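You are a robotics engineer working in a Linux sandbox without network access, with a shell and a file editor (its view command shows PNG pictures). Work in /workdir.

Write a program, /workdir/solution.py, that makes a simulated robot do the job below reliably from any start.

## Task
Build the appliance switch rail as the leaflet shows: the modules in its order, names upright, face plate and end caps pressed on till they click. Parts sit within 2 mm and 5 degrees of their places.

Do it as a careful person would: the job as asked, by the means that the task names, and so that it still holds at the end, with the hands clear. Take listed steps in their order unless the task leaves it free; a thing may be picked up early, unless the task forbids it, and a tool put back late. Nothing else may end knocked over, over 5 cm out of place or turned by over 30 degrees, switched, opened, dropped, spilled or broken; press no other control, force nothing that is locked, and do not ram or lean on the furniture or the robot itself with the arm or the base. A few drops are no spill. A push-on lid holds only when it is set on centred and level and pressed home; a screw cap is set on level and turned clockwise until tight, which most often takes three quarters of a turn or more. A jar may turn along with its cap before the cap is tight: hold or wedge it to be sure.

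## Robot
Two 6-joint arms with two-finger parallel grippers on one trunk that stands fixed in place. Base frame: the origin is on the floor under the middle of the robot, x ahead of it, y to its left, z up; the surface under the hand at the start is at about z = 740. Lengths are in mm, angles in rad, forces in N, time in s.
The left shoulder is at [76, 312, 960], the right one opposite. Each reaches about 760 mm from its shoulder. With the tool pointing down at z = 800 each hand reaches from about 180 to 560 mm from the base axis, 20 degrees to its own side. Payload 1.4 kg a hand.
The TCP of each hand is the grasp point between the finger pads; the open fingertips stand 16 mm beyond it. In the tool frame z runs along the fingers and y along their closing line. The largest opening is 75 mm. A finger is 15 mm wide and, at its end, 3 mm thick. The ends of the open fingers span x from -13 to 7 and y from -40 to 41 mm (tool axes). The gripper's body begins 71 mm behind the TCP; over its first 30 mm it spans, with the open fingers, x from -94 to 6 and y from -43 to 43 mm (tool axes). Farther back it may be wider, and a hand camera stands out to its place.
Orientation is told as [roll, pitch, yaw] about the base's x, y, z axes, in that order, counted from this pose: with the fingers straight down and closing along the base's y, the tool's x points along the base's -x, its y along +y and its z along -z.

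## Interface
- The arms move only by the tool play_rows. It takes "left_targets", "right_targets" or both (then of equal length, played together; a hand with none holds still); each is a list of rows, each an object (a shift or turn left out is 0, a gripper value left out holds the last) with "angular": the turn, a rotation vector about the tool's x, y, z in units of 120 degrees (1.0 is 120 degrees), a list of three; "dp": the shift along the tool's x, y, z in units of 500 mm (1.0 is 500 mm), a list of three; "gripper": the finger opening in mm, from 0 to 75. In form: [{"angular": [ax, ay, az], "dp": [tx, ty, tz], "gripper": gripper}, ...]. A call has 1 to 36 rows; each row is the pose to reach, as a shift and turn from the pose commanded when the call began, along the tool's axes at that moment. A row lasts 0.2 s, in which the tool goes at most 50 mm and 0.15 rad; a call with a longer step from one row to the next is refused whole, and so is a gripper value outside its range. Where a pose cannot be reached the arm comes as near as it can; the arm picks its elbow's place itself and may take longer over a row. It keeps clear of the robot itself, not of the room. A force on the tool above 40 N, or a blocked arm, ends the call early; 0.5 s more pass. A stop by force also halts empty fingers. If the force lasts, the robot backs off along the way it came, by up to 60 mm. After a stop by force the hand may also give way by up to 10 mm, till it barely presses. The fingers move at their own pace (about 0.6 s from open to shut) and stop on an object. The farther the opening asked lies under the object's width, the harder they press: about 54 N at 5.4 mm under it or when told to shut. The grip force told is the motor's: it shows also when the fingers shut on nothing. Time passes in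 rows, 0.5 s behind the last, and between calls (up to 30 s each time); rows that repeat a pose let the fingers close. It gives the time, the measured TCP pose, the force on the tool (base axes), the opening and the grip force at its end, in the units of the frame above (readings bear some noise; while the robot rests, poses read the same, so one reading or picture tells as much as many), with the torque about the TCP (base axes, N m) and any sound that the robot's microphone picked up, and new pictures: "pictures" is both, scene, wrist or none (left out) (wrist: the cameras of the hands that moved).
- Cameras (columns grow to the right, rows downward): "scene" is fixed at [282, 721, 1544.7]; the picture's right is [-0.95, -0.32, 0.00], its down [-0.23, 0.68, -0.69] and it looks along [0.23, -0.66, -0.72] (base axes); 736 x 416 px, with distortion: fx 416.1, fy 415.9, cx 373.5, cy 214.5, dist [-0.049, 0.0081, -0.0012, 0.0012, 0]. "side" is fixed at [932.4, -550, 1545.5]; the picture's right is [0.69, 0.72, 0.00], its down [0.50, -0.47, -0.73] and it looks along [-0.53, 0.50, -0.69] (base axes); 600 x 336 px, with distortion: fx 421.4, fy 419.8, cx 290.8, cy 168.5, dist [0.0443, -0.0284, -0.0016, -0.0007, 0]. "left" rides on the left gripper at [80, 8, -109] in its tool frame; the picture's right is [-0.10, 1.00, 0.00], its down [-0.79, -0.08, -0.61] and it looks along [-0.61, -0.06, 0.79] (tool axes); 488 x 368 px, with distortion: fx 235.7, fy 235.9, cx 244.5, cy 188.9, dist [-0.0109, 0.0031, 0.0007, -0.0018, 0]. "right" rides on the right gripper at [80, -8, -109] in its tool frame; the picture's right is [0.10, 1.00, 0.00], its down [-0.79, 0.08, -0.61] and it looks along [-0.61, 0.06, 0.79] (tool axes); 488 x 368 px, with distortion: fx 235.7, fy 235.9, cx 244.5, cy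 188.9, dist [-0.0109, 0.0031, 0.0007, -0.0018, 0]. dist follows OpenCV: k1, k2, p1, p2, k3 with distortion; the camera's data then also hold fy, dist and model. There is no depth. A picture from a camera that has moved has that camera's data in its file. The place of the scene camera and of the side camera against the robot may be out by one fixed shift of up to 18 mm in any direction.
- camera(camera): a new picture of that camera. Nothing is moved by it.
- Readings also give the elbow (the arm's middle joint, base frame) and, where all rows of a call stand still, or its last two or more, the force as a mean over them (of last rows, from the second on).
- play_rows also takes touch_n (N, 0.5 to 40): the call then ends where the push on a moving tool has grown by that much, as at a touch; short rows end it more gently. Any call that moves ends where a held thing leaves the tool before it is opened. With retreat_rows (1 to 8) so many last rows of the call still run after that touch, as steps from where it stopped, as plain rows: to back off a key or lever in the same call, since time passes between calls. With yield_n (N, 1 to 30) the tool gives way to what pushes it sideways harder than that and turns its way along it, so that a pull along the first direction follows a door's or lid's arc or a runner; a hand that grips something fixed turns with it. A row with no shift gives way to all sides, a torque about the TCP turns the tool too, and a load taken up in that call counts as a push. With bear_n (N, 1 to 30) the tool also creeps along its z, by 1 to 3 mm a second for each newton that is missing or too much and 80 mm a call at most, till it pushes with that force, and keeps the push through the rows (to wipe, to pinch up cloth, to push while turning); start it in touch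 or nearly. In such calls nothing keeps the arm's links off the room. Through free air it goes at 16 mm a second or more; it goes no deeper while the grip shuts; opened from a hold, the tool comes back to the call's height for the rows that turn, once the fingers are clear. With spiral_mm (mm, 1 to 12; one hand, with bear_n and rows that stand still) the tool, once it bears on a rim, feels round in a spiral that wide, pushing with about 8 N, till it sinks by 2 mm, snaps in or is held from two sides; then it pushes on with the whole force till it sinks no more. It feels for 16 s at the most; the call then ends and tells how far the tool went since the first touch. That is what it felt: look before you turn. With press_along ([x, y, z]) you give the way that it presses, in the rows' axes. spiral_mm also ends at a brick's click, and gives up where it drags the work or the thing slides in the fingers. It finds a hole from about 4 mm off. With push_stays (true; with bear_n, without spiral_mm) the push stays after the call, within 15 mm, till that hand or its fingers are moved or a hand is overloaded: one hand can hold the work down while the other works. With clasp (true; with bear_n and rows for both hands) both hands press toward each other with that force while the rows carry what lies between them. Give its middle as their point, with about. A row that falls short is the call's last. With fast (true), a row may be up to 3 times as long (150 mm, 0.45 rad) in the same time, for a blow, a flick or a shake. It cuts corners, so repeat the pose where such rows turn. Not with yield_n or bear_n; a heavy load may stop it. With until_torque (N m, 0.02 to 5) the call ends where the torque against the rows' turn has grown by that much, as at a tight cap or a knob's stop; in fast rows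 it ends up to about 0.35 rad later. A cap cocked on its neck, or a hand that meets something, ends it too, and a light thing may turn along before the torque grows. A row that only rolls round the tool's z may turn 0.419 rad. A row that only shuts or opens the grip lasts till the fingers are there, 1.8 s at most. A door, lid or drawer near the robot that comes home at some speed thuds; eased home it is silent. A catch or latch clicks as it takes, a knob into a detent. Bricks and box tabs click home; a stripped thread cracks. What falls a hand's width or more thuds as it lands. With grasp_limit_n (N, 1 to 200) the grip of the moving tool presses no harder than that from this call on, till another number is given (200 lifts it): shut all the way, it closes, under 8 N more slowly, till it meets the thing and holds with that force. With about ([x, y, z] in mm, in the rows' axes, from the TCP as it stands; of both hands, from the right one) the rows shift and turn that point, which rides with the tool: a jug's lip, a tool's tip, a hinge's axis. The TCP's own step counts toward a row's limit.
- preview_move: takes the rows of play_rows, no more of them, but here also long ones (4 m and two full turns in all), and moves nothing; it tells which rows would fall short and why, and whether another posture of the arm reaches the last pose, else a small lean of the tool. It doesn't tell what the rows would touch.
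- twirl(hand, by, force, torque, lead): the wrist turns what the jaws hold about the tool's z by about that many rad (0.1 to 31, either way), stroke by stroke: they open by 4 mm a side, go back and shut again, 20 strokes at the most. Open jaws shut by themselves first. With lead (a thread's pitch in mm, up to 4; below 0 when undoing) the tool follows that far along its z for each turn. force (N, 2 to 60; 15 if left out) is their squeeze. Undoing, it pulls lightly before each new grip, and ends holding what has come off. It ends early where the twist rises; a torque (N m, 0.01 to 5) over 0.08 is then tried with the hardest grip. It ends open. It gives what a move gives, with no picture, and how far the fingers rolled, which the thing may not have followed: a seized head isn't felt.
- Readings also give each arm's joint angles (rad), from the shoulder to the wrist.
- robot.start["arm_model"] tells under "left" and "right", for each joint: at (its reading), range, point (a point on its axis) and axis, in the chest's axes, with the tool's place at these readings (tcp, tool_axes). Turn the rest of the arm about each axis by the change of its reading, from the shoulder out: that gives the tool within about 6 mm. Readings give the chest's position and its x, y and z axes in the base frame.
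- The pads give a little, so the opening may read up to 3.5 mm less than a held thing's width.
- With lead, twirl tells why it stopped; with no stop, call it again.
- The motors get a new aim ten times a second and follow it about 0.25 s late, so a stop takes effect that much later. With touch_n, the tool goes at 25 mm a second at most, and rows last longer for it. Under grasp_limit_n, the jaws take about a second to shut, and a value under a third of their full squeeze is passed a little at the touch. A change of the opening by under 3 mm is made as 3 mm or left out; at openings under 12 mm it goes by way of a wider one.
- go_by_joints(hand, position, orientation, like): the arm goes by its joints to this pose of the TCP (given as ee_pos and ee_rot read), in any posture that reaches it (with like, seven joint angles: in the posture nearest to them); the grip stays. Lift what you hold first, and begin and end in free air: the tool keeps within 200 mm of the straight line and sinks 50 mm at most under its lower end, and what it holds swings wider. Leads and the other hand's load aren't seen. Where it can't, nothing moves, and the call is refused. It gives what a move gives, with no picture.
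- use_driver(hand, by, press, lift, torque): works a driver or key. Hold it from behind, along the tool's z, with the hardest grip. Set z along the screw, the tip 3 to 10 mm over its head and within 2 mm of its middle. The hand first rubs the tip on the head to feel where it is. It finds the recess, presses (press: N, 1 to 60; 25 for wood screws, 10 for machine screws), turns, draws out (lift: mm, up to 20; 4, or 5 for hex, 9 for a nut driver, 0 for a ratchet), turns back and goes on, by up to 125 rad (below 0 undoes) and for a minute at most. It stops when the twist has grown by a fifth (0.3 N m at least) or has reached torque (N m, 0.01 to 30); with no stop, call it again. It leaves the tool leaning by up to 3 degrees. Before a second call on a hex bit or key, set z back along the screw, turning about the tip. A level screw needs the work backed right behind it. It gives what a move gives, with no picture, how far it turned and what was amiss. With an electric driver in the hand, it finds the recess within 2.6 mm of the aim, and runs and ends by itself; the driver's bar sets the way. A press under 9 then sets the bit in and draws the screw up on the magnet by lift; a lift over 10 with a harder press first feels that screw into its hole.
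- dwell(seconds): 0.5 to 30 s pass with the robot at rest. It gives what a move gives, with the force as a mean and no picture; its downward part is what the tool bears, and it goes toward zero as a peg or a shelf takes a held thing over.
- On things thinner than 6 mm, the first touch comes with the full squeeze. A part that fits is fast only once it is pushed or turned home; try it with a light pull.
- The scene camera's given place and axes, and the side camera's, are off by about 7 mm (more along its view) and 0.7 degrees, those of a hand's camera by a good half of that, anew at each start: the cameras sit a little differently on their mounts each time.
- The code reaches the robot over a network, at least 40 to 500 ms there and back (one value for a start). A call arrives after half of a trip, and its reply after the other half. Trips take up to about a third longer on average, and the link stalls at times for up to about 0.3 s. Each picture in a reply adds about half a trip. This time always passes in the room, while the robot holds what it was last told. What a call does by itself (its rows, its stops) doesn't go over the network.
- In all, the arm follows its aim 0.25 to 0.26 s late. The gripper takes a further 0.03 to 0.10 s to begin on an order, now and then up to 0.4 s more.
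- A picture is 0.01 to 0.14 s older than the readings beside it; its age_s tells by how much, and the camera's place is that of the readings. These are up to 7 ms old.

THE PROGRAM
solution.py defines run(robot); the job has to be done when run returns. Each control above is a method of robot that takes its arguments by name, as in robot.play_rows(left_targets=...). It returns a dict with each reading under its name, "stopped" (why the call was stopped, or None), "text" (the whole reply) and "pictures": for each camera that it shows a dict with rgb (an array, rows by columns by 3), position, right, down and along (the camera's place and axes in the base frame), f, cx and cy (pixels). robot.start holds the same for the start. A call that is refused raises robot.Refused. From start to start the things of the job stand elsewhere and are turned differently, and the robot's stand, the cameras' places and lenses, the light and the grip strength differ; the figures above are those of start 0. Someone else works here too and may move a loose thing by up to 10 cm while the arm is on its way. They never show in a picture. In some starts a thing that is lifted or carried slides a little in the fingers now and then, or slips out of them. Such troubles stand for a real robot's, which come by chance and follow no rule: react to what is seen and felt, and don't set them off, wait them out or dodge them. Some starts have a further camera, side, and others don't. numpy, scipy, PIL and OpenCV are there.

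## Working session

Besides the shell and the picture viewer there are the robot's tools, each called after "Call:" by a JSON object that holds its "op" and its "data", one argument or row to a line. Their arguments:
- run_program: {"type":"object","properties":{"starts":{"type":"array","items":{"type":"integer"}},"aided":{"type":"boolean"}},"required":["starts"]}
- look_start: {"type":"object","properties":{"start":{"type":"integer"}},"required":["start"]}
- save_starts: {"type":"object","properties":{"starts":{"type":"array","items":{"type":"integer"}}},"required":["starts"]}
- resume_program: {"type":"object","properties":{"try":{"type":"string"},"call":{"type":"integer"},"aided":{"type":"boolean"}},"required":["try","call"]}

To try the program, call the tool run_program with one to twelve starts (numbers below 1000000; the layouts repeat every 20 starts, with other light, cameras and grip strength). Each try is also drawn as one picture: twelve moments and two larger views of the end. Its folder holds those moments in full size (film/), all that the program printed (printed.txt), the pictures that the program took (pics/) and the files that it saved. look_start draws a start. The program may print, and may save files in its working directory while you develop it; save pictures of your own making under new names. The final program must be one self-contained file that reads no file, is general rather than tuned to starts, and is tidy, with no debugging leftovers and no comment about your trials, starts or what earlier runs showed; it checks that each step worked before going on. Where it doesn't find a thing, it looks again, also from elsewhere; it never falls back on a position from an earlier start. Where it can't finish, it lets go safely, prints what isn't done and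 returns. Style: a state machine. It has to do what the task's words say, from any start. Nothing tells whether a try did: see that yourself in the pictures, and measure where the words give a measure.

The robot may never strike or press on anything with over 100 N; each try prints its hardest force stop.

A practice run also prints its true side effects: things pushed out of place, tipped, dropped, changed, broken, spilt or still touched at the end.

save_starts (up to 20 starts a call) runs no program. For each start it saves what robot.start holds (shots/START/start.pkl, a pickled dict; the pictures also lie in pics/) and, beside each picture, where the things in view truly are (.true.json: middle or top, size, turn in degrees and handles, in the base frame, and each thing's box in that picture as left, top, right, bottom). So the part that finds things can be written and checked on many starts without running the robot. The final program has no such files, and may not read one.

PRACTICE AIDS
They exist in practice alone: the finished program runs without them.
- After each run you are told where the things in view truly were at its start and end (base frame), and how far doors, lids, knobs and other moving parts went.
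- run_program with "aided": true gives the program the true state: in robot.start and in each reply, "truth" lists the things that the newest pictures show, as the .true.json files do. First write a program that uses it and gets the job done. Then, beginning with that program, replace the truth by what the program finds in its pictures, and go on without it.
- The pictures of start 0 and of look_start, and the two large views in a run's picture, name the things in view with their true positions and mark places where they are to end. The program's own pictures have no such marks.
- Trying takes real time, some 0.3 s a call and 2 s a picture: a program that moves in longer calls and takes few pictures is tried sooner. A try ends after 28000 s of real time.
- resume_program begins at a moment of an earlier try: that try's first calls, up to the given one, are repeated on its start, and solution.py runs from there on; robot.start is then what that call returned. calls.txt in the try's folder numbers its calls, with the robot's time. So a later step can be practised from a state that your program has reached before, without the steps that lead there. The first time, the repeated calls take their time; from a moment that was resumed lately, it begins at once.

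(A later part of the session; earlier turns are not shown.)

View /workdir/v/scenes0.jpg

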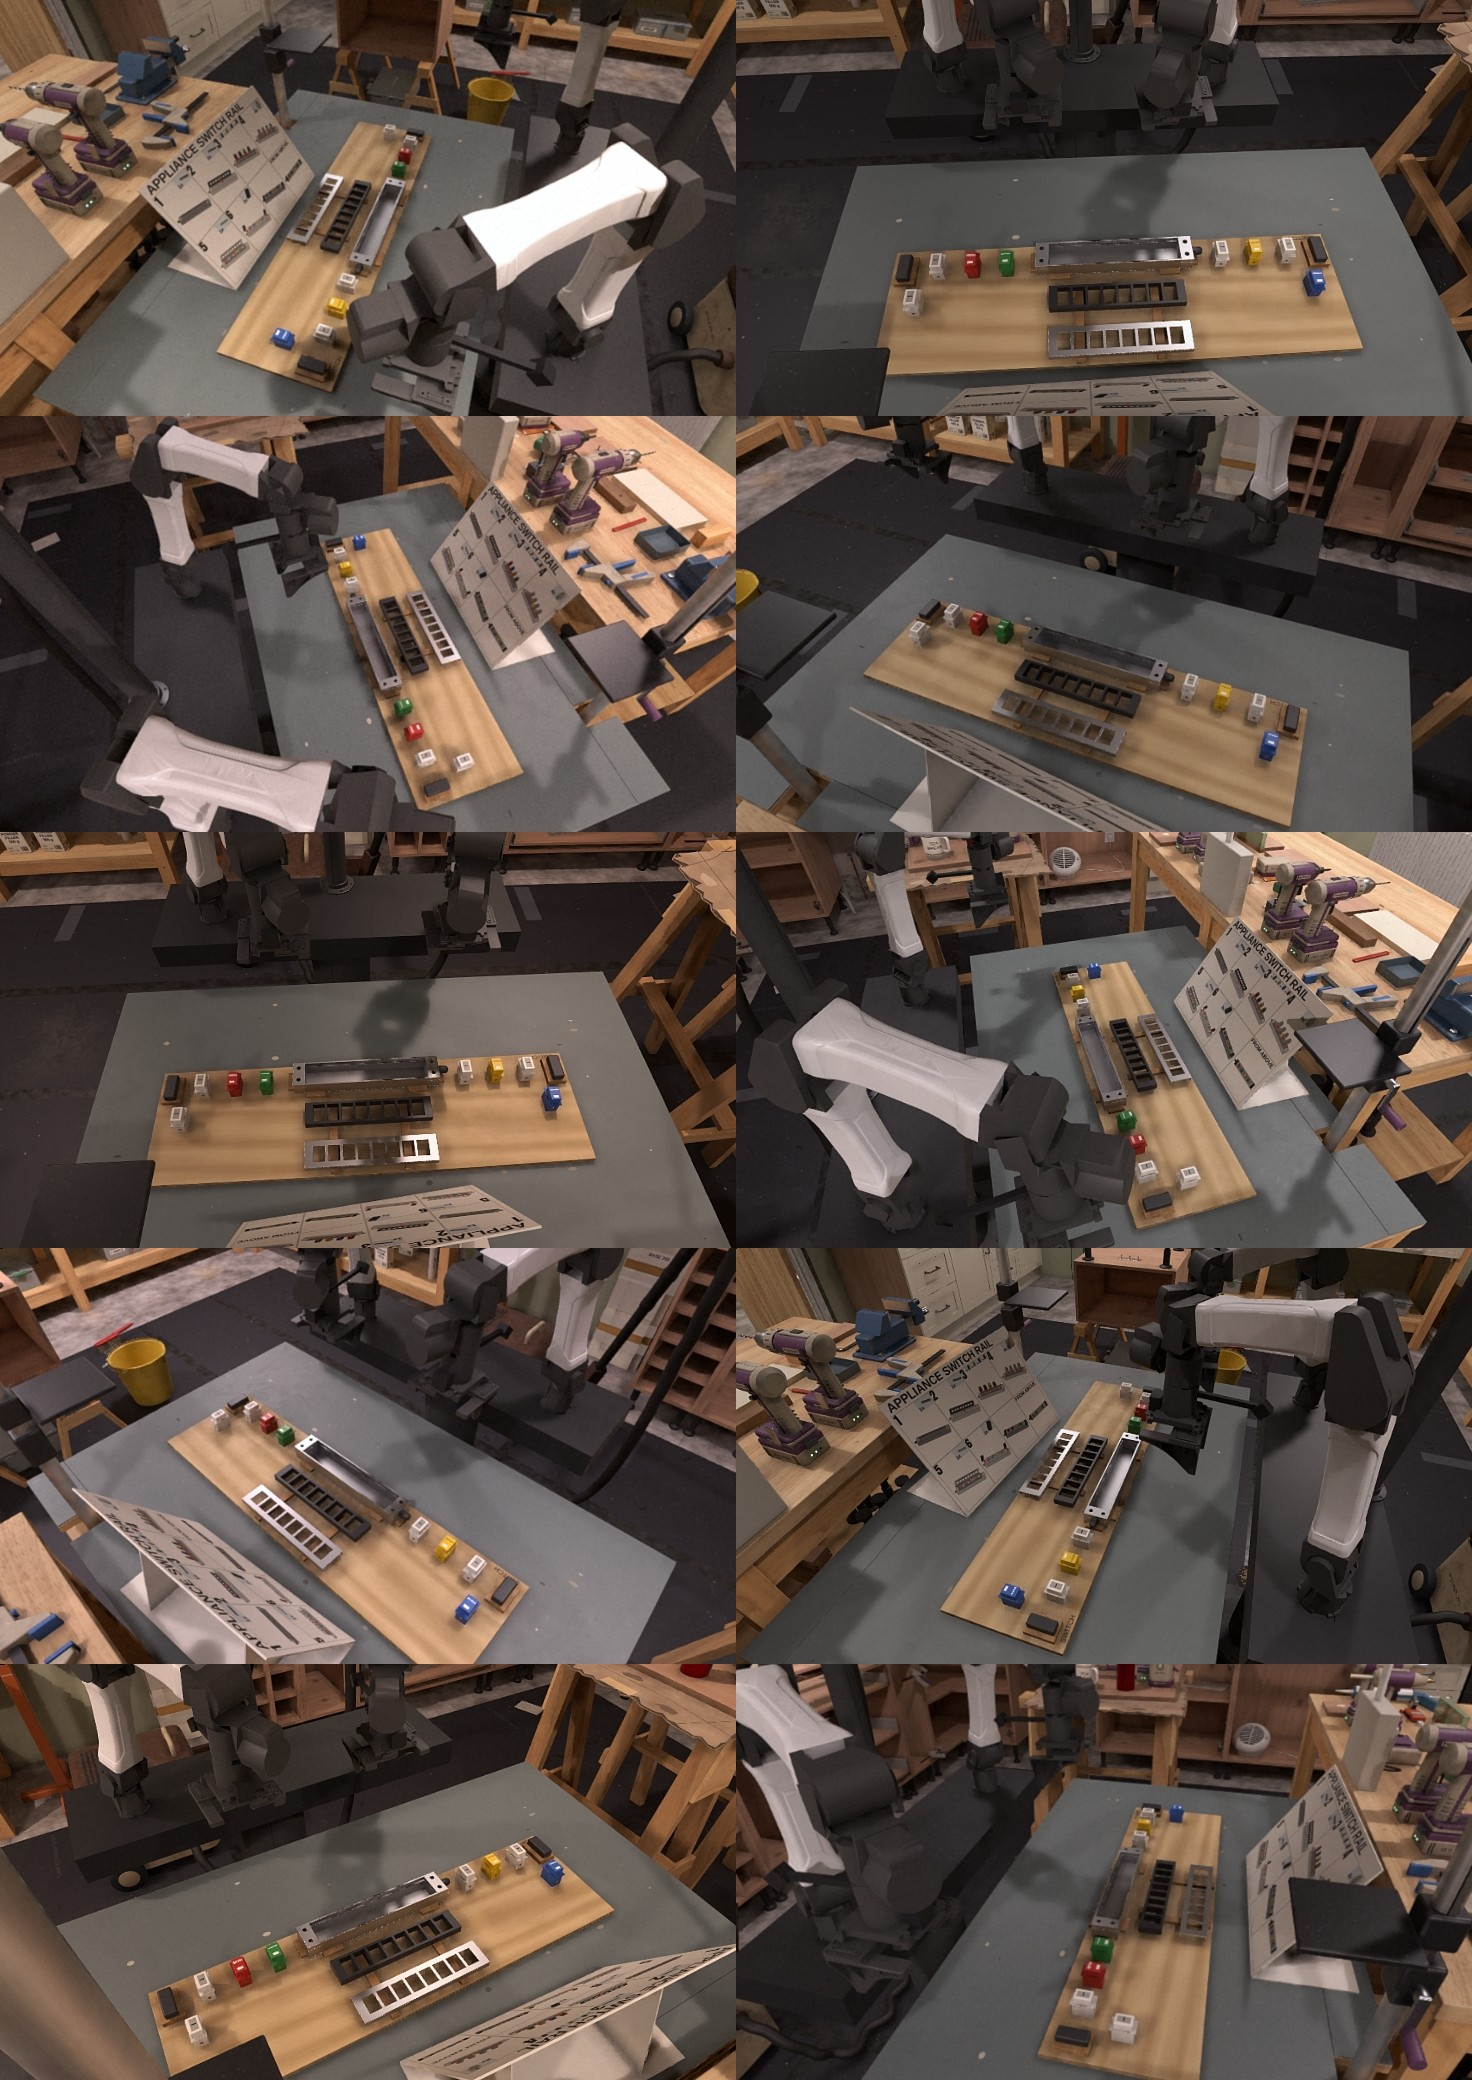

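View /workdir/v/a.png

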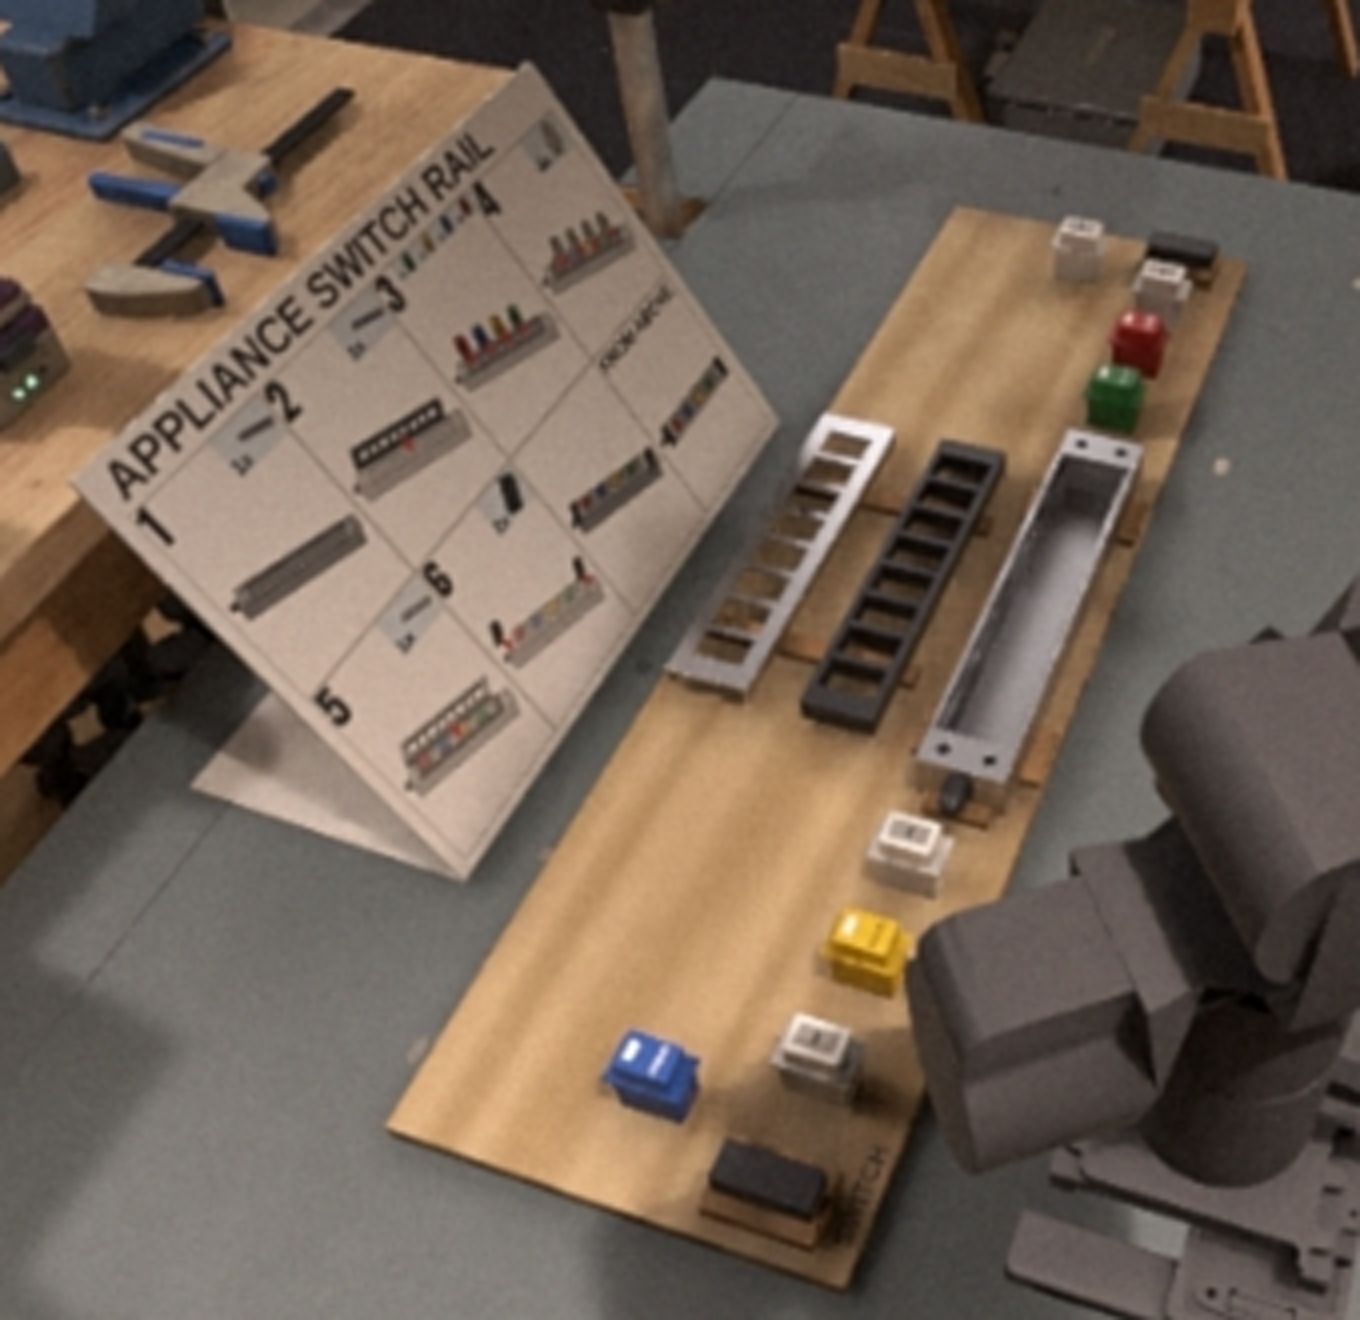

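```bash
cd /workdir; cat > kin.py <<'E'
import numpy as np, pickle
from scipy.spatial.transform import Rotation as Rot
from scipy.optimize import least_squares
R0=np.diag([-1.,1,-1])
def rpy(r): return Rot.from_euler('xyz',r).as_matrix()@R0
class Arm:
    def __init__(s,start,side):
        m=start['arm_model'][side]; k=[0,1,3,4,5,6]
        s.at=np.array(m['at'])[k]; s.rng=np.array(m['range'])[k]
        s.pt=np.array(m['point'])[k]+np.array(start['chest position']); s.ax=np.array(m['axis'])[k]; s.ax/=np.linalg.norm(s.ax,axis=1)[:,None]
        s.tcp=np.array(m['tcp'])+np.array(start['chest position']); s.R=np.array(m['tool_axes']).T
    def fk(s,q,jac=False):
        R=np.eye(3);t=np.zeros(3);A=[];P=[]
        for i in range(6):
            A.append(R@s.ax[i]);P.append(R@s.pt[i]+t)
            Ri=Rot.from_rotvec(s.ax[i]*(q[i]-s.at[i])).as_matrix()
            t=R@(s.pt[i]-Ri@s.pt[i])+t; R=R@Ri
        p=R@s.tcp+t
        if jac:
            A=np.array(A);P=np.array(P)
            return p,R@s.R,np.vstack([np.cross(A,p-P).T,A.T])
        return p,R@s.R
    def ik(s,p,R,q0=None):
        q=(s.at if q0 is None else q0).copy()
        for it in range(80):
            pp,RR,J=s.fk(q,True)
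            e=np.r_[p-pp,200*Rot.from_matrix(R@RR.T).as_rotvec()]
            if np.linalg.norm(e)<0.05:break
            J=J*np.array([1,1,1,200,200,200])[:,None]
            dq=np.linalg.solve(J.T@J+100*np.eye(6),J.T@e)
            dq*=min(1,0.3/np.abs(dq).max())
            q=np.clip(q+dq,s.rng[:,0],s.rng[:,1])
        return q,np.linalg.norm(e)
if __name__=='__main__':
    st=pickle.load(open('shots/1/start.pkl','rb'))
    A={k:Arm(st,k) for k in('left','right')}
    np.set_printoptions(precision=2,suppress=True,linewidth=200)
    print(A['left'].at,A['left'].rng,A['right'].at)
    for name,side,p in [('slot1','left',(484,140,790)),('slot1','right',(484,140,790)),('slot3','left',(484,85,790)),('slot5','left',(484,30,790)),('slot5','right',(484,30,790)),('slot8','right',(484,-55,790)),('slot8','left',(484,-55,790)),('blue','left',(568,415,790)),('wh','right',(568,-325,790)),('wh','left',(493,250,790)),('red','right',(493,-225,790)),('grid c','left',(571,45,770)),('grid e','left',(571,150,770)),('grid e','right',(571,-60,770)),('plate c','left',(656,45,770)),('plate e','left',(656,155,770)),('plate e','right',(656,-65,770)),('cap','left',(493,445,775)),('cap','right',(493,-355,775))]:
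        print(name,side,p)
        for yaw in(-90,0,90,180):
            out=[]
            for tilt in range(-60,61,10):
                R=Rot.from_euler('z',yaw,degrees=True).as_matrix()@Rot.from_euler('y',-tilt,degrees=True).as_matrix()@R0
                q,e=A[side].ik(np.array(p,float),R)
                if e<0.5: out.append(f'{tilt}:{q[2]:.2f}')
            print('    yaw',yaw,' '.join(out))
E
python3 kin.py
```

```text
[0.5  0.2  1.61 1.32 1.56 0.5 ] [[-2.58  3.02]
 [-1.54  2.06]
 [ 0.03  3.05]
 [-1.54  1.54]
 [ 0.03  3.11]
 [-2.06  2.06]] [0.57 0.32 1.46 1.37 1.57 0.57]
slot1 left (484, 140, 790)
    yaw -90 -20:0.86 -10:1.06 0:1.22 10:1.34 20:1.44 30:1.52 40:1.58 50:1.62 60:1.64
    yaw 0 0:1.00 10:1.34 20:1.60 30:1.83 40:2.03 50:2.20 60:2.33
    yaw 90 -60:1.55 -50:1.59 -40:1.60 -30:1.59 -20:1.57 -10:1.52 0:1.45 10:1.35 20:1.22
    yaw 180 
slot1 right (484, 140, 790)
    yaw -90 
    yaw 0 40:0.53 50:0.94 60:1.17
    yaw 90 40:0.61 50:0.99 60:1.21
    yaw 180 
slot3 left (484, 85, 790)
    yaw -90 -10:0.70 0:0.98 10:1.17 20:1.32 30:1.44 40:1.54 50:1.61 60:1.68
    yaw 0 0:0.75 10:1.16 20:1.45 30:1.69 40:1.89 50:2.05 60:2.19
    yaw 90 -60:1.64 -50:1.63 -40:1.61 -30:1.57 -20:1.51 -10:1.43 0:1.32 10:1.18
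    yaw 180 
slot5 left (484, 30, 790)
    yaw -90 0:0.49 10:0.89 20:1.12 30:1.30 40:1.44 50:1.56 60:1.65
    yaw 0 10:0.89 20:1.23 30:1.49 40:1.70 50:1.88 60:2.01
    yaw 90 -60:1.66 -50:1.62 -40:1.57 -30:1.51 -20:1.42 -10:1.29 0:1.13
    yaw 180 
slot5 right (484, 30, 790)
    yaw -90 
    yaw 0 20:0.88 30:1.21 40:1.44 50:1.63 60:1.78
    yaw 90 20:0.78 30:1.07 40:1.27 50:1.43 60:1.56
    yaw 180 
slot8 right (484, -55, 790)
    yaw -90 -60:1.65 -50:1.63 -40:1.60 -30:1.54 -20:1.47 -10:1.36 0:1.23
    yaw 0 0:0.47 10:1.03 20:1.34 30:1.59 40:1.79 50:1.96 60:2.10
    yaw 90 0:0.78 10:1.03 20:1.22 30:1.37 40:1.49 50:1.59 60:1.67
    yaw 180 
slot8 left (484, -55, 790)
    yaw -90 20:0.50 30:0.93 40:1.18 50:1.36 60:1.51
    yaw 0 20:0.63 30:1.05 40:1.31 50:1.51 60:1.67
    yaw 90 
    yaw 180 
blue left (568, 415, 790)
    yaw -90 -60:0.65 -50:0.79 -40:0.86 -30:0.89 -20:0.89 -10:0.85 0:0.78 10:0.64
    yaw 0 10:0.61 20:1.13 30:1.45 40:1.70 50:1.90 60:2.05
    yaw 90 0:0.24 10:0.63 20:0.77 30:0.86 40:0.90 50:0.91 60:0.88
    yaw 180 
wh right (568, -325, 790)
    yaw -90 -20:0.53 -10:0.69 0:0.78 10:0.83 20:0.84 30:0.82 40:0.75 50:0.61
    yaw 0 10:0.81 20:1.24 30:1.54 40:1.78 50:1.98 60:2.13
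    yaw 90 -40:0.41 -30:0.65 -20:0.76 -10:0.82 0:0.84 10:0.83 20:0.79 30:0.69 40:0.49
    yaw 180 
wh left (493, 250, 790)
    yaw -90 -50:0.83 -40:1.03 -30:1.17 -20:1.28 -10:1.36 0:1.42 10:1.47 20:1.49 30:1.49 40:1.48 50:1.43 60:1.34
    yaw 0 -10:0.68 0:1.14 10:1.46 20:1.72 30:1.95 40:2.15 50:2.32 60:2.45
    yaw 90 -60:1.17 -50:1.29 -40:1.38 -30:1.44 -20:1.48 -10:1.49 0:1.49 10:1.47 20:1.42 30:1.36 40:1.26
    yaw 180 
red right (493, -225, 790)
    yaw -90 -60:1.26 -50:1.37 -40:1.43 -30:1.48 -20:1.50 -10:1.50 0:1.48 10:1.44 20:1.38 30:1.30 40:1.18
    yaw 0 -10:0.63 0:1.11 10:1.43 20:1.70 30:1.92 40:2.13 50:2.30 60:2.43
    yaw 90 -40:0.89 -30:1.06 -20:1.20 -10:1.30 0:1.38 10:1.44 20:1.48 30:1.50 40:1.50 50:1.48 60:1.42
    yaw 180 
grid c left (571, 45, 770)
    yaw -90 40:0.69 50:0.88 60:1.01
    yaw 0 20:0.24 30:1.00 40:1.31 50:1.54 60:1.70
    yaw 90 -60:0.96 -50:0.93 -40:0.87 -30:0.78 -20:0.62
    yaw 180 
grid e left (571, 150, 770)
    yaw -90 10:0.35 20:0.67 30:0.81 40:0.89 50:0.94 60:0.95
    yaw 0 10:0.24 20:1.04 30:1.37 40:1.63 50:1.82 60:1.97
    yaw 90 -60:0.74 -50:0.83 -40:0.88 -30:0.89 -20:0.86 -10:0.80 0:0.67 10:0.39
    yaw 180 
grid e right (571, -60, 770)
    yaw -90 -60:0.95 -50:0.93 -40:0.89 -30:0.82 -20:0.69 -10:0.38
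    yaw 0 20:0.55 30:1.07 40:1.37 50:1.59 60:1.75
    yaw 90 30:0.43 40:0.74 50:0.91 60:1.02
    yaw 180 
plate c left (656, 45, 770)
    yaw -90 
    yaw 0 50:0.95 60:1.21
    yaw 90 
    yaw 180 
plate e left (656, 155, 770)
    yaw -90 
    yaw 0 30:0.38 40:1.03 50:1.33 60:1.53
    yaw 90 
    yaw 180 
plate e right (656, -65, 770)
    yaw -90 
    yaw 0 40:0.58 50:1.04 60:1.28
    yaw 90 
    yaw 180 
cap left (493, 445, 775)
    yaw -90 -60:1.45 -50:1.50 -40:1.53 -30:1.54 -20:1.52 -10:1.49 0:1.43 10:1.34 20:1.23 30:1.07
    yaw 0 0:0.98 10:1.33 20:1.60 30:1.83 40:2.03 50:2.19 60:2.32
    yaw 90 -30:0.56 -20:0.88 -10:1.07 0:1.22 10:1.33 20:1.42 30:1.49 40:1.54 50:1.57 60:1.57
    yaw 180 
cap right (493, -355, 775)
    yaw -90 -50:0.78 -40:1.00 -30:1.16 -20:1.27 -10:1.36 0:1.43 10:1.48 20:1.50 30:1.51 40:1.49 50:1.45 60:1.36
    yaw 0 -10:0.70 0:1.15 10:1.47 20:1.73 30:1.95 40:2.15 50:2.32 60:2.44
    yaw 90 -60:1.17 -50:1.30 -40:1.39 -30:1.45 -20:1.49 -10:1.51 0:1.50 10:1.48 20:1.43 30:1.36 40:1.26
    yaw 180 
```

```bash
cd /workdir; python3 -c "
import pickle,numpy as np,cv2
d=pickle.load(open('shots/0/start.pkl','rb'))['pictures']['scene']
K=np.array([[d['f'],0,d['cx']],[0,d['fy'],d['cy']],[0,0,1]])
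R=np.array([d['right'],d['down'],d['along']]).T
def ray(u,v):
    x=cv2.undistortPoints(np.array([[[u/4+120,v/4+70]]],float),K,d['dist'])[0,0]
    return R@np.r_[x,1]
def onz(u,v,z):
    r=ray(u,v);return d['position']+r*(z-d['position'][2])/r[2]
bl=onz(465,880,740);br=onz(780,425,740);print(bl,br)
for (u,v),b in(((75,485),bl),((527,62),br)):
    r=ray(u,v);print(d['position']+r*(b[1]-d['position'][1])/r[1])
"
cat > dev.py <<'E'
import numpy as np
from scipy.spatial.transform import Rotation as Rot
R0=np.diag([-1.,1,-1])
def rpy(r): return Rot.from_euler('xyz',r).as_matrix()@R0
def ori(yaw,tilt): return Rot.from_euler('z',yaw,degrees=True).as_matrix()@Rot.from_euler('y',-tilt,degrees=True).as_matrix()@R0
class Hand:
    def __init__(s,robot,side):
        s.robot=robot;s.side=side;s.last=robot.start
        s.p=np.array(robot.start[side+'_ee_pos']);s.R=rpy(robot.start[side+'_ee_rot'])
    def rows(s,p,R,grip=None,step=30,hold=2):
        dp=s.R.T@(np.array(p,float)-s.p);dr=Rot.from_matrix(s.R.T@R).as_rotvec()
        n=int(max(1,np.ceil(np.linalg.norm(dp)/step),np.ceil(np.linalg.norm(dr)/0.12)))
        rows=[dict(dp=list(dp*min(1,k/n)/500),angular=list(dr*min(1,k/n)/np.radians(120))) for k in range(1,n+1+hold)]
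        if grip is not None:
            for r in rows:r['gripper']=grip
        return rows
    def go(s,p,R=None,grip=None,step=30,hold=2,**kw):
        R=s.R if R is None else R
        r=s.robot.play_rows(**{s.side+'_targets':s.rows(p,R,grip,step,hold)},**kw)
        s.p=np.array(p,float);s.R=R;s.last=r
        m=np.array(r[s.side+'_ee_pos']);Rm=rpy(r[s.side+'_ee_rot'])
        print(s.side,'t',r['time_s'],'cmd',np.round(p,1),'err',np.round(m-p,1),np.round(np.degrees(Rot.from_matrix(Rm@R.T).as_rotvec()),1),'F',r[s.side+'_ft_force'],r[s.side+'_grip_width'],r['stopped'])
        return r
E
cat dev.py > solution.py; cat >> solution.py <<'E'
import pickle
def run(robot):
    log=[]
    L=Hand(robot,'left');Rr=Hand(robot,'right')
    def look(h,p,R,**k):
        h.go(p,R,**k); r=robot.camera(camera=h.side); log.append((h.side,h.p,h.R,r)); return r
    Rr.go((300,-300,980),ori(0,0))
    r=L.go((400,150,960),ori(0,15),pictures='wrist'); print(r['text']); print(list(r))
    r=look(L,(560,130,960),ori(0,25)); print(r['text'])
    look(L,(640,130,940),ori(0,35))
    look(L,(620,40,940),ori(-10,35))
    look(L,(630,-20,900),ori(-10,45))
    look(L,(630,120,880),ori(0,45))
    look(L,(500,100,880),ori(0,15))
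    look(L,(470,100,850),ori(0,5))
    look(L,(480,170,830),ori(0,0))
    look(L,(480,250,840),ori(0,0))
    look(L,(490,315,825),ori(0,0))
    look(L,(500,415,830),ori(0,0))
    look(L,(490,400,840),ori(-90,0))
    look(L,(490,290,830),ori(-90,0))
    look(L,(490,150,830),ori(-90,0))
    look(L,(540,120,830),ori(-90,20))
    L.go((400,300,960),ori(0,0))
    look(Rr,(490,-190,830),ori(0,0))
    look(Rr,(490,-320,830),ori(0,0))
    look(Rr,(490,-200,830),ori(90,0))
    look(Rr,(490,-60,830),ori(90,10))
    pickle.dump(log,open('log.pkl','wb'))
E
```

```text
[754.66409935 317.81468874 740.        ] [ 748.5958427  -106.17382422  740.        ]
[ 901.13883133  317.81468874 1005.837447  ]
[ 899.64817964 -106.17382422 1007.74697684]
```

Call:
{"op": "run_program", "data": {
  "starts": [1],
  "aided": true
}}

```text
start 1: the program ran to its end; ended at 69 s after 41 calls; force stops 1, the hardest at 40 N; side effects: none; picture: runs/002_start1/film.png
truly, at the start (base frame, mm): module grid middle [571.0, 45.0, 768.0], turned -90.0 degrees; red hob module middle [493.0, -225.0, 774.0], turned -90.0 degrees; white fuse module middle [493.0, 250.0, 774.0], turned -90.0 degrees; blue fridge module middle [568.0, 415.0, 774.0], turned -90.0 degrees; white fuse module middle [493.0, 380.0, 774.0], turned -90.0 degrees; yellow hood module middle [493.0, 315.0, 774.0], turned -90.0 degrees; white fuse module middle [568.0, -325.0, 774.0], turned -90.0 degrees; green washer module middle [493.0, -160.0, 774.0], turned -90.0 degrees; white fuse module middle [493.0, -290.0, 774.0], turned -90.0 degrees; face plate middle [656.0, 45.0, 767.0], turned -90.0 degrees; end cap middle [493.0, 445.0, 766.0], turned -90.0 degrees; end cap middle [493.0, -355.0,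 766.0], turned -90.0 degrees; aluminium trough middle [484.0, 56.0, 769.0], turned -90.0 degrees; switch kit board middle [568.0, 45.0, 751.0], turned -90.0 degrees
truly, at the end (base frame, mm): module grid middle [570.0, 46.0, 768.0], turned -90.0 degrees; red hob module middle [493.0, -225.0, 774.0], turned -90.0 degrees; white fuse module middle [486.0, 250.0, 774.0], turned -98.0 degrees; blue fridge module middle [568.0, 415.0, 774.0], turned -90.0 degrees; white fuse module middle [493.0, 380.0, 774.0], turned -90.0 degrees; yellow hood module middle [493.0, 315.0, 774.0], turned -90.0 degrees; white fuse module middle [568.0, -325.0, 774.0], turned -90.0 degrees; green washer module middle [493.0, -160.0, 774.0], turned -90.0 degrees; white fuse module middle [493.0, -290.0, 774.0], turned -90.0 degrees; face plate middle [656.0, 45.0, 767.0], turned -90.0 degrees; end cap middle [493.0, 445.0, 766.0], turned -90.0 degrees; end cap middle [493.0, -355.0, 766.0], turned -90.0 degrees; aluminium trough middle [484.0, 55.0, 769.0], turned -90.0 degrees; switch kit board middle [568.0, 45.0, 751.0], turned -90.0 degrees; switch rail leaflet middle [813.0, -9.0, 873.0], turned -89.0 degrees
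truly, parts that move: laser bracket slides from 0 (shut) to 160 (open) mm: -0 at the start, -0 to -0 on the way, -0 at the end
, 'left_joint angles', 'left_elbow', 'right_ee_pos', 'right_ee_rot', 'right_ft_force', 'right_mean force', 'right_ft_torque', 'right_grip_width', 'right_gripper_force', 'right_joint angles', 'right_elbow', "left joints allow a turn about the tool's z of", 'chest position', 'chest axes', 'truth', 'pictures']
left t 7.7 cmd [560 130 960] err [-0.4 -3.   0.9] [-0.6 -0.7  0.1] F [-5.6, 0.8, -2.6] 74.9 None
taken
left t 9.8 cmd [640 130 940] err [-51.    0.2 -11.7] [0.6 8.6 0.1] F [-14.3, 4.7, -6.7] 74.9 None
left t 12.7 cmd [620  40 940] err [-68.8  66.4 -88.6] [ 6.  18.9  6.4] F [3.4, -1.7, -0.7] 74.9 stopped in row 3 (left hand): the force on the tool passed its limit at 40 N (the readings are from after the stop); the commanded pose is now the measured one
left t 15.5 cmd [630 -20 900] err [-75.4  72.7 -95.5] [ 6.1 19.   6.4] F [4.7, -3.4, 0.3] 74.9 None
left t 18.6 cmd [630 120 880] err [-91.6  69.7 -72.5] [ 5.  17.6  6.5] F [2.1, -1.2, -1.2] 74.9 None
left t 21.8 cmd [500 100 880] err [-81.   56.4 -27. ] [ 5.3 16.5  6.3] F [-1.3, 1.1, -1.0] 74.9 None
left t 24.4 cmd [470 100 850] err [-85.   53.3 -15.3] [ 4.9 15.7  6.3] F [-1.8, 0.2, 0.4] 74.9 None
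left t 27.1 cmd [480 170 830] err [-100.8   54.8  -10.8] [ 4.8 16.4  6.7] F [-2.8, 1.1, 0.3] 74.9 None
left t 29.8 cmd [480 250 840] err [-104.7   53.   -10.1] [ 4.7 17.1  6.7] F [1.9, -0.6, -0.9] 74.9 None
left t 32.6 cmd [490 315 825] err [-118.1   54.6    0.7] [ 4.7 16.6  6.7] F [-0.2, -0.5, 1.8] 74.9 None
left t 35.5 cmd [500 415 830] err [-124.5   55.2    7.7] [ 4.9 16.1  6.7] F [-1.5, -0.2, 0.1] 74.9 None
left t 40.4 cmd [490 400 840] err [-124.1   54.7    2.1] [ 5.2 17.7  7.3] F [2.5, 0.4, -0.6] 74.9 None
left t 43.4 cmd [490 290 830] err [-113.2   57.3   -1.9] [ 5.4 16.3  6.4] F [-0.8, -0.2, 0.7] 74.9 None
left t 46.6 cmd [490 150 830] err [-97.6  57.9 -17.7] [ 5.1 16.   6.4] F [-1.9, -0.2, -0.5] 74.9 None
left t 49.4 cmd [540 120 830] err [-110.6   71.2  -28.5] [ 7.1 19.1  7.4] F [-3.7, 1.1, 1.2] 74.9 None
left t 53.9 cmd [400 300 960] err [-48.   23.2 -10.7] [ 2.9 12.2  0.2] F [-0.9, -0.7, -1.0] 74.9 None
right t 57.1 cmd [ 490 -190  830] err [ 0.2 -3.  -0.1] [-0.1  0.1 -0.3] F [-3.3, -0.5, 0.5] 74.9 None
right t 60.3 cmd [ 490 -320  830] err [-1.6 -2.3 -6.8] [-0.3  1.3 -0.7] F [3.5, -0.5, 0.1] 74.9 None
right t 65.2 cmd [ 490 -200  830] err [-0.6 -3.9 -8.5] [-0.6  1.3 -1. ] F [2.2, 0.9, -0.3] 74.9 None
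right t 68.3 cmd [490 -60 830] err [ 0.3 -2.4  1.6] [-0.2 -0.   0. ] F [-2.7, -2.6, 0.6] 74.9 None
```

View /workdir/runs/002_start1/film.png

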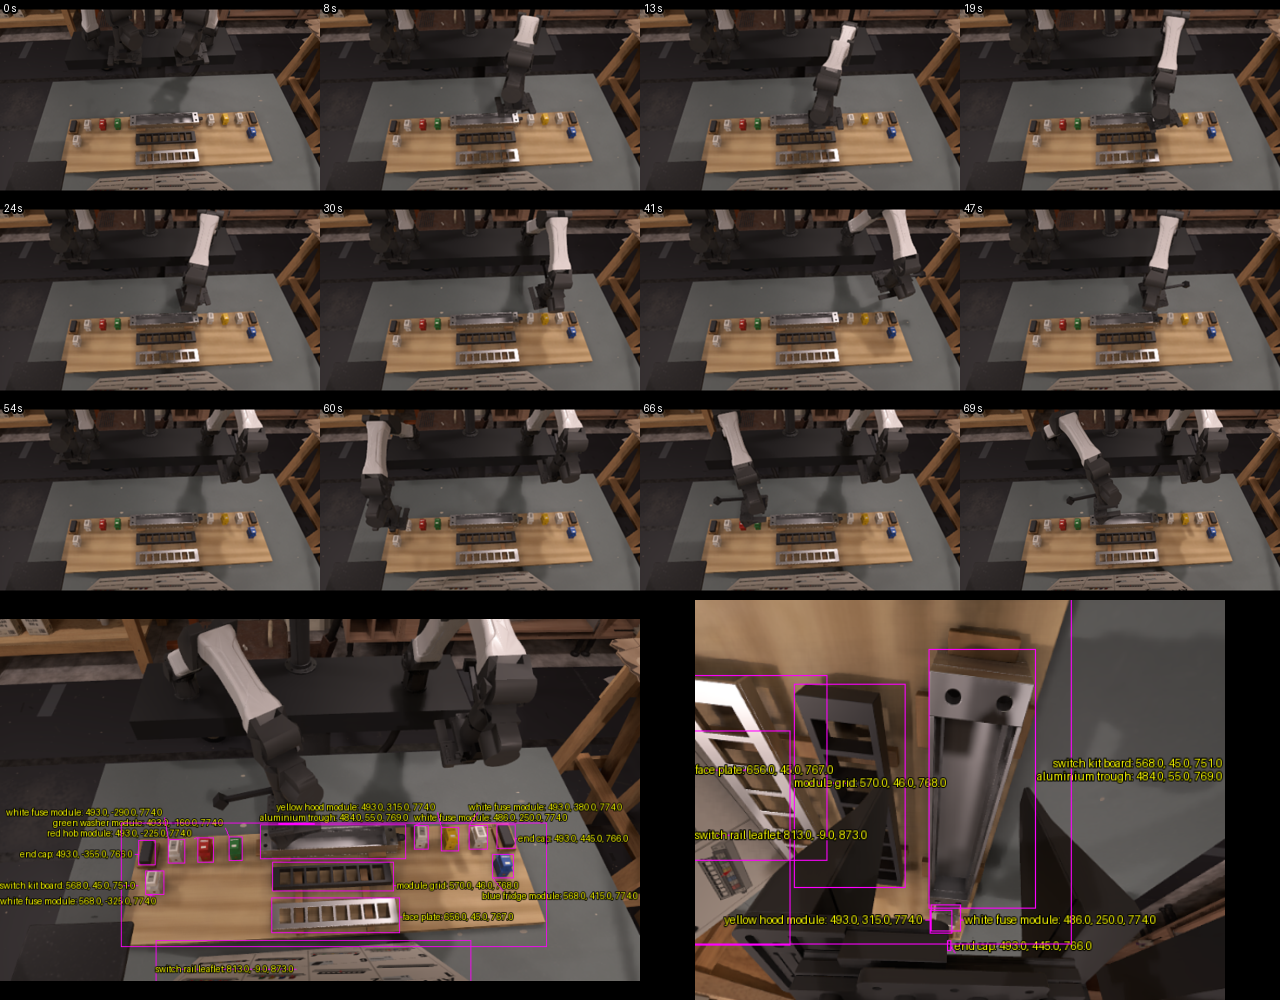

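```bash
cd /workdir; ls runs/002_start1 runs/002_start1/*/; head -c 2500 runs/002_start1/printed.txt; head -20 runs/002_start1/calls.txt; ls
```

```text
runs/002_start1:
calls.txt
film
film.png
log.pkl
pics
printed.txt
solution.py

runs/002_start1/film/:
00_0s.png
01_8s.png
02_13s.png
03_19s.png
04_24s.png
05_30s.png
06_41s.png
07_47s.png
08_54s.png
09_60s.png
10_66s.png
11_69s.png

runs/002_start1/pics/:
000_left.json
000_left.png
000_right.json
000_right.png
000_scene.json
000_scene.png
000_side.json
000_side.png
002_left.json
002_left.png
005_left.json
005_left.png
007_left.json
007_left.png
010_left.json
010_left.png
012_left.json
012_left.png
015_left.json
015_left.png
017_left.json
017_left.png
020_left.json
020_left.png
022_left.json
022_left.png
025_left.json
025_left.png
027_left.json
027_left.png
030_left.json
030_left.png
032_left.json
032_left.png
035_left.json
035_left.png
038_left.json
038_left.png
040_left.json
040_left.png
044_right.json
044_right.png
047_right.json
047_right.png
049_right.json
049_right.png
052_right.json
052_right.png
right t 2.6 cmd [ 300 -300  980] err [ 1.1 -0.9 -0.9] [-0.2  0.5 -0.4] F [1.3, -0.4, 0.5] 74.9 None
left t 4.8 cmd [400 150 960] err [-3.7 -0.7  0.7] [-0.4  0.2  0.3] F [-1.2, 0.6, -0.9] 74.9 None
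time_s: 4.8
left_ee_pos: [396.3, 149.3, 960.7]
left_ee_rot: [-0.007, -0.258, 0.007]
left_ft_force: [-1.2, 0.6, -0.9]
left_mean force: [-2.04, 0.69, -0.65]
left_ft_torque: [0.0, 0.02, 0.04]
left_grip_width: 74.9
left_gripper_force: 0.1
left_joint angles: [0.419, 0.3, 0.0, 1.539, 1.061, 1.67, 0.414]
left_elbow: [150.1, 260.0, 1212.1]
right_ee_pos: [301.0, -300.9, 979.1]
right_ee_rot: [-0.003, 0.009, -0.007]
right_ft_force: [2.1, 0.1, 1.0]
right_mean force: [1.41, -0.12, 0.59]
right_ft_torque: [-0.01, 0.04, -0.02]
right_grip_width: 74.9
right_gripper_force: 0.0
right_joint angles: [-0.002, 0.056, 0.0, 1.773, 1.321, 1.574, 0.005]
right_elbow: [94.9, -300.1, 1224.0]
left joints allow a turn about the tool's z of: [2.618, -1.571]
chest position: [0.2, 0.0, 960.0]
chest axes: [[1.0, 0.0, 0.0], [0.0, 1.0, 0.0], [0.0, 0.0, 1.0]]
['stopped', 'text', 'time_s', 'left_ee_pos', 'left_ee_rot', 'left_ft_force', 'left_mean force', 'left_ft_torque', 'left_grip_width', 'left_gripper_force', 'left_joint angles', 'left_elbow', 'right_ee_pos', 'right_ee_rot', 'right_ft_force', 'right_mean force', 'right_ft_torque', 'right_grip_width', 'right_gripper_force', 'right_joint angles', 'right_elbow', "left joints allow a turn about the tool's z of", 'chest position', 'chest axes', 'truth', 'pictures']
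left t 7.7 cmd [560 130 960] err [-0.4 -3.   0.9] [-0.6 -0.7  0.1] F [-5.6, 0.8, -2.6] 74.9 None
taken
left t 9.8 cmd [640 130 940] err [-51.    0.2 -11.7] [0.6 8.6 0.1] F [-14.3, 4.7, -6.7] 74.9 None
left t 12.7 cmd [620  40 940] err [-68.8  66.4 -88.6] [ 6.  18.9  6.4] F [3.4, -1.7, -0.7] 74.9 stopped in row 3 (left hand): the force on the tool passed its limit at 40 N (the readings are from after the stop); the commanded pose is now the measured one
left t 15.5 cmd [630 -20 900] err [-75.4  72.7 -95.5] [ 6.1 19.   6.4] F [4.7, -3.4, 0.3] 74.9 None
left t 18.6 cmd [630 120 880] err [-91.6  69.7 -72.5] [ 5.  17.6  6.5] F [2.1, -1.2, -1.2] 74.9 None
left t 21.8 cmd [500 100 880] err [-81.   56.4 -27. ] [ 5.3 16.5  6.3] F [-1.3, 1.1, -1.0] 74.9 None
left t 24.4 cmd [470 100 850] err [-85.   53.3 -15.3] [ 4.9 15.7  6.3] F [-1.8, 0.2, 0.4] 74.9 None
left t 27.1 cmd [480 170 830] err [-100.8   54.8  -10.8] [ 4.8 16.4  6.7] F [-2.8, 1.1, 0.3] 74.9 None
left t 29.8 cmd [480 250 840] err [-104.7   53.1 2.6 s play_rows
2 4.8 s play_rows
3 7.7 s play_rows
4 8.2 s camera
5 9.8 s play_rows
6 10.3 s camera
7 12.7 s play_rows
8 13.2 s camera
9 15.5 s play_rows
10 16.0 s camera
11 18.6 s play_rows
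12 19.1 s camera
13 21.8 s play_rows
14 22.3 s camera
15 24.4 s play_rows
16 24.9 s camera
17 27.1 s play_rows
18 27.6 s camera
19 29.8 s play_rows
20 30.3 s camera
dev.py
kin.py
pics
runs
shots
solution.py
start0
summ.py
v
```

```bash
cd /workdir; cat > mont.py <<'E'
import cv2,sys,glob,numpy as np
def mont(ims,out,cols=3,scale=1,labels=None):
    r=[]
    for i,im in enumerate(ims):
        im=cv2.resize(im,None,fx=scale,fy=scale,interpolation=cv2.INTER_CUBIC) if scale!=1 else im.copy()
        if labels: cv2.putText(im,str(labels[i]),(4,16),0,0.5,(0,255,255),1)
        r.append(im)
    h=max(i.shape[0] for i in r);w=max(i.shape[1] for i in r)
    r=[cv2.copyMakeBorder(i,0,h-i.shape[0],0,w-i.shape[1],0) for i in r]
    while len(r)%cols:r.append(np.zeros_like(r[0]))
    cv2.imwrite(out,np.vstack([np.hstack(r[i:i+cols]) for i in range(0,len(r),cols)]),[cv2.IMWRITE_JPEG_QUALITY,92])
if __name__=='__main__':
    fs=sys.argv[4:]
    mont([cv2.imread(f) for f in fs],sys.argv[1],int(sys.argv[2]),float(sys.argv[3]),[f.split('/')[-1] for f in fs])
E
cd runs/002_start1/pics; python3 /workdir/mont.py /workdir/v/m.jpg 3 1 002_left.png 005_left.png 007_left.png 010_left.png 012_left.png 015_left.png 025_left.png 027_left.png 044_right.png 047_right.png 049_right.png 052_right.png
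```

```text
(no output)
```

View /workdir/v/m.jpg

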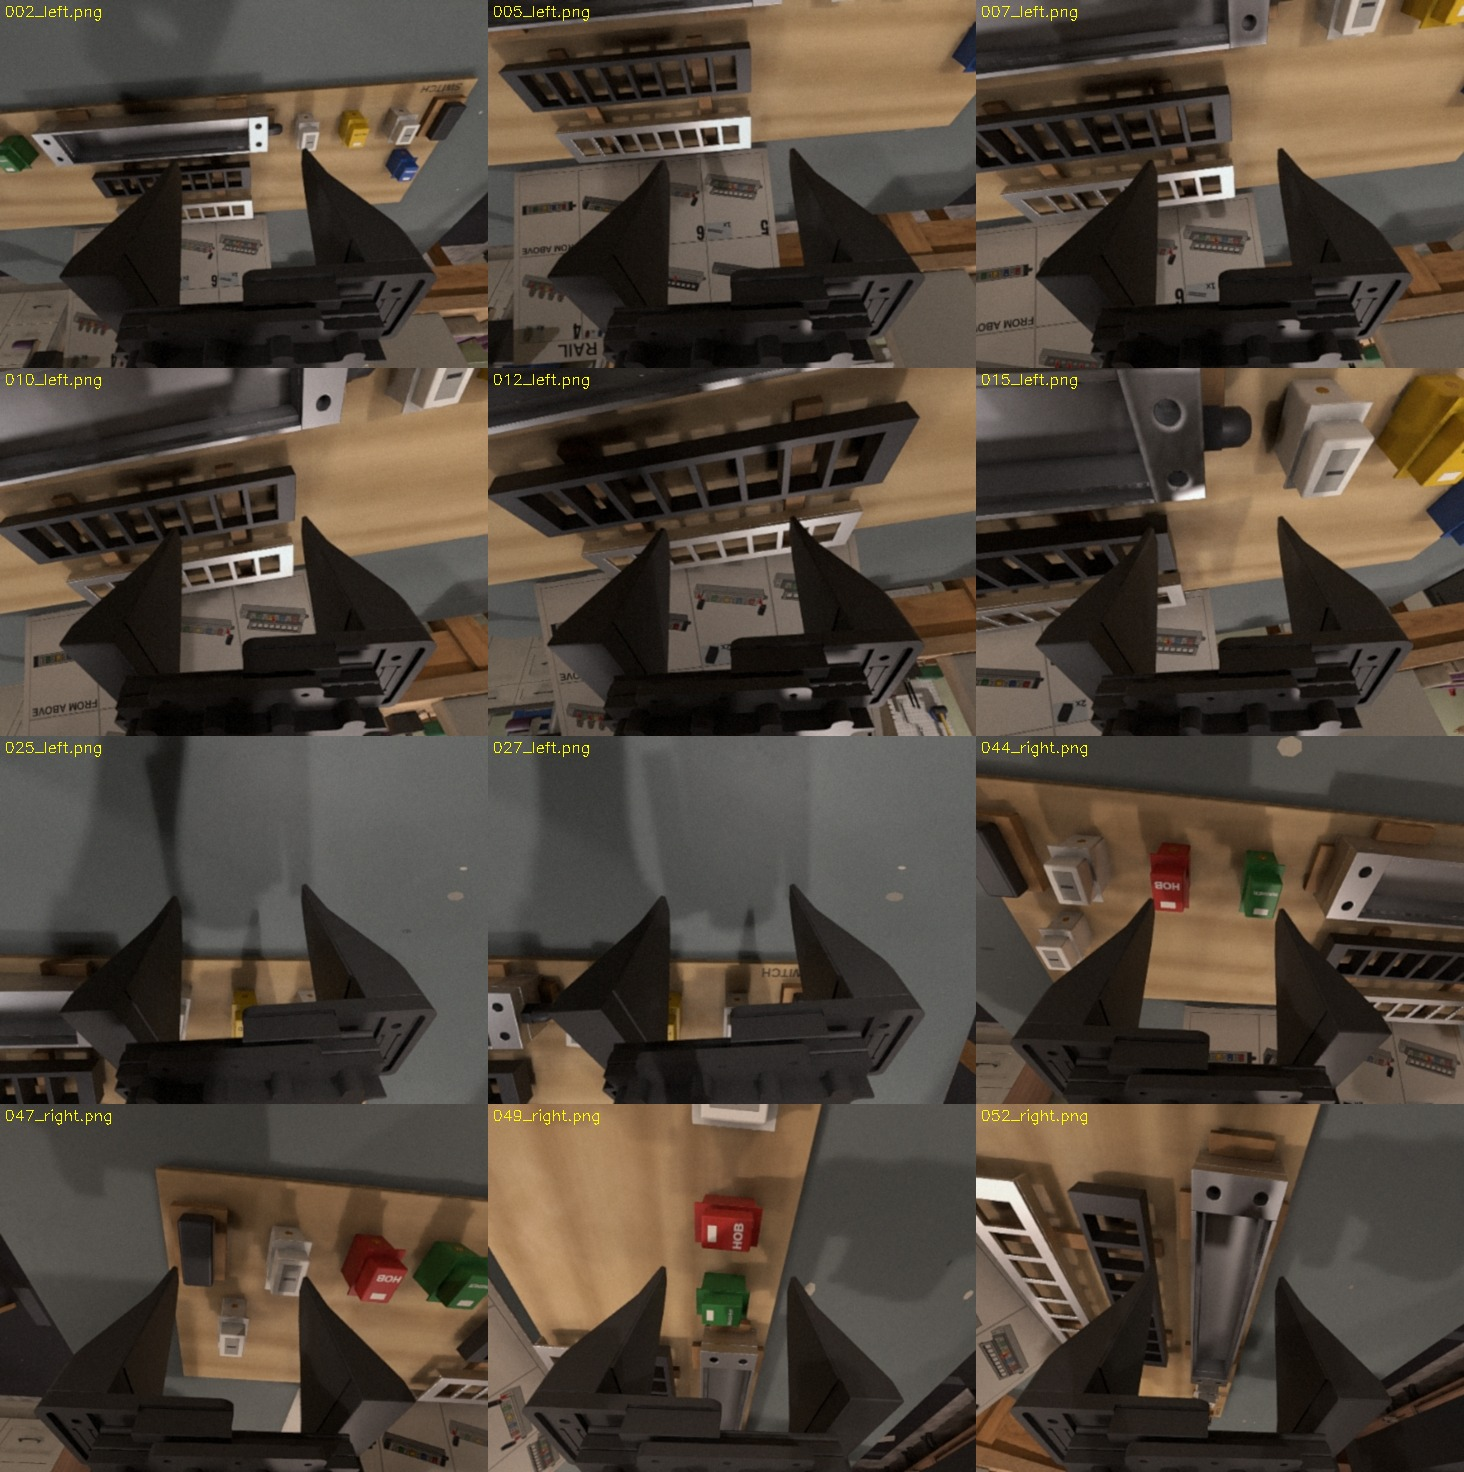

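```bash
cd /workdir; python3 - <<'E'
k=open('kin.py').read().split("if __name__")[0]
d=open('dev.py').read()
d=k+d[d.index('def ori'):]
d=d.replace("s.robot=robot;s.side=side;","s.robot=robot;s.arm=Arm(robot.start,side);s.side=side;")
d=d.replace("        r=s.robot.play_rows(","""        q,e=s.arm.ik(np.array(p,float),R)
        if e>0.5 or q[2]<0.45:
            print('UNREACHABLE',s.side,p,e,q);return None
        r=s.robot.play_rows(""")
d=d.replace("        print(s.side,'t'","        if r['stopped'] and 'measured one' in r['stopped']: s.p=m;s.R=Rm\n        print(s.side,'t'")
open('dev.py','w').write(d)
E
cat dev.py > solution.py; cat >> solution.py <<'E'
import pickle
def run(robot):
    log=[]
    L=Hand(robot,'left');Rr=Hand(robot,'right')
    def look(h,p,R,**k):
        if h.go(p,R,**k) is None: return
        r=robot.camera(camera=h.side); log.append((h.side,h.p,h.R,h.last,r)); return r
    Rr.go((300,-300,980),ori(0,0))
    L.go((400,150,960),ori(0,15))
    look(L,(620,130,960),ori(0,50))
    look(L,(720,220,960),ori(0,65))
    look(L,(700,110,960),ori(-10,65))
    look(L,(680,20,930),ori(-20,65))
    look(L,(720,220,880),ori(0,65))
    look(L,(700,90,880),ori(-10,65))
    look(L,(680,0,860),ori(-20,65))
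    look(L,(670,140,830),ori(0,45))
    look(L,(600,120,830),ori(0,35))
    look(L,(590,60,830),ori(0,40))
    look(L,(520,60,830),ori(0,30))
    look(L,(520,160,830),ori(0,20))
    look(L,(510,280,825),ori(0,10))
    look(L,(520,410,825),ori(0,10))
    look(L,(490,400,840),ori(-90,0))
    look(L,(490,290,830),ori(-90,0))
    look(L,(490,150,830),ori(-90,0))
    look(L,(540,120,830),ori(-90,25))
    L.go((400,300,960),ori(0,0))
    look(Rr,(680,-40,950),ori(10,65))
    look(Rr,(690,-30,860),ori(10,65))
    look(Rr,(660,-60,830),ori(0,48))
    look(Rr,(580,-60,830),ori(0,35))
    look(Rr,(520,-60,830),ori(0,20))
    look(Rr,(510,-190,825),ori(0,10))
    pickle.dump(log,open('log.pkl','wb'))
E
```

```text
(no output)
```

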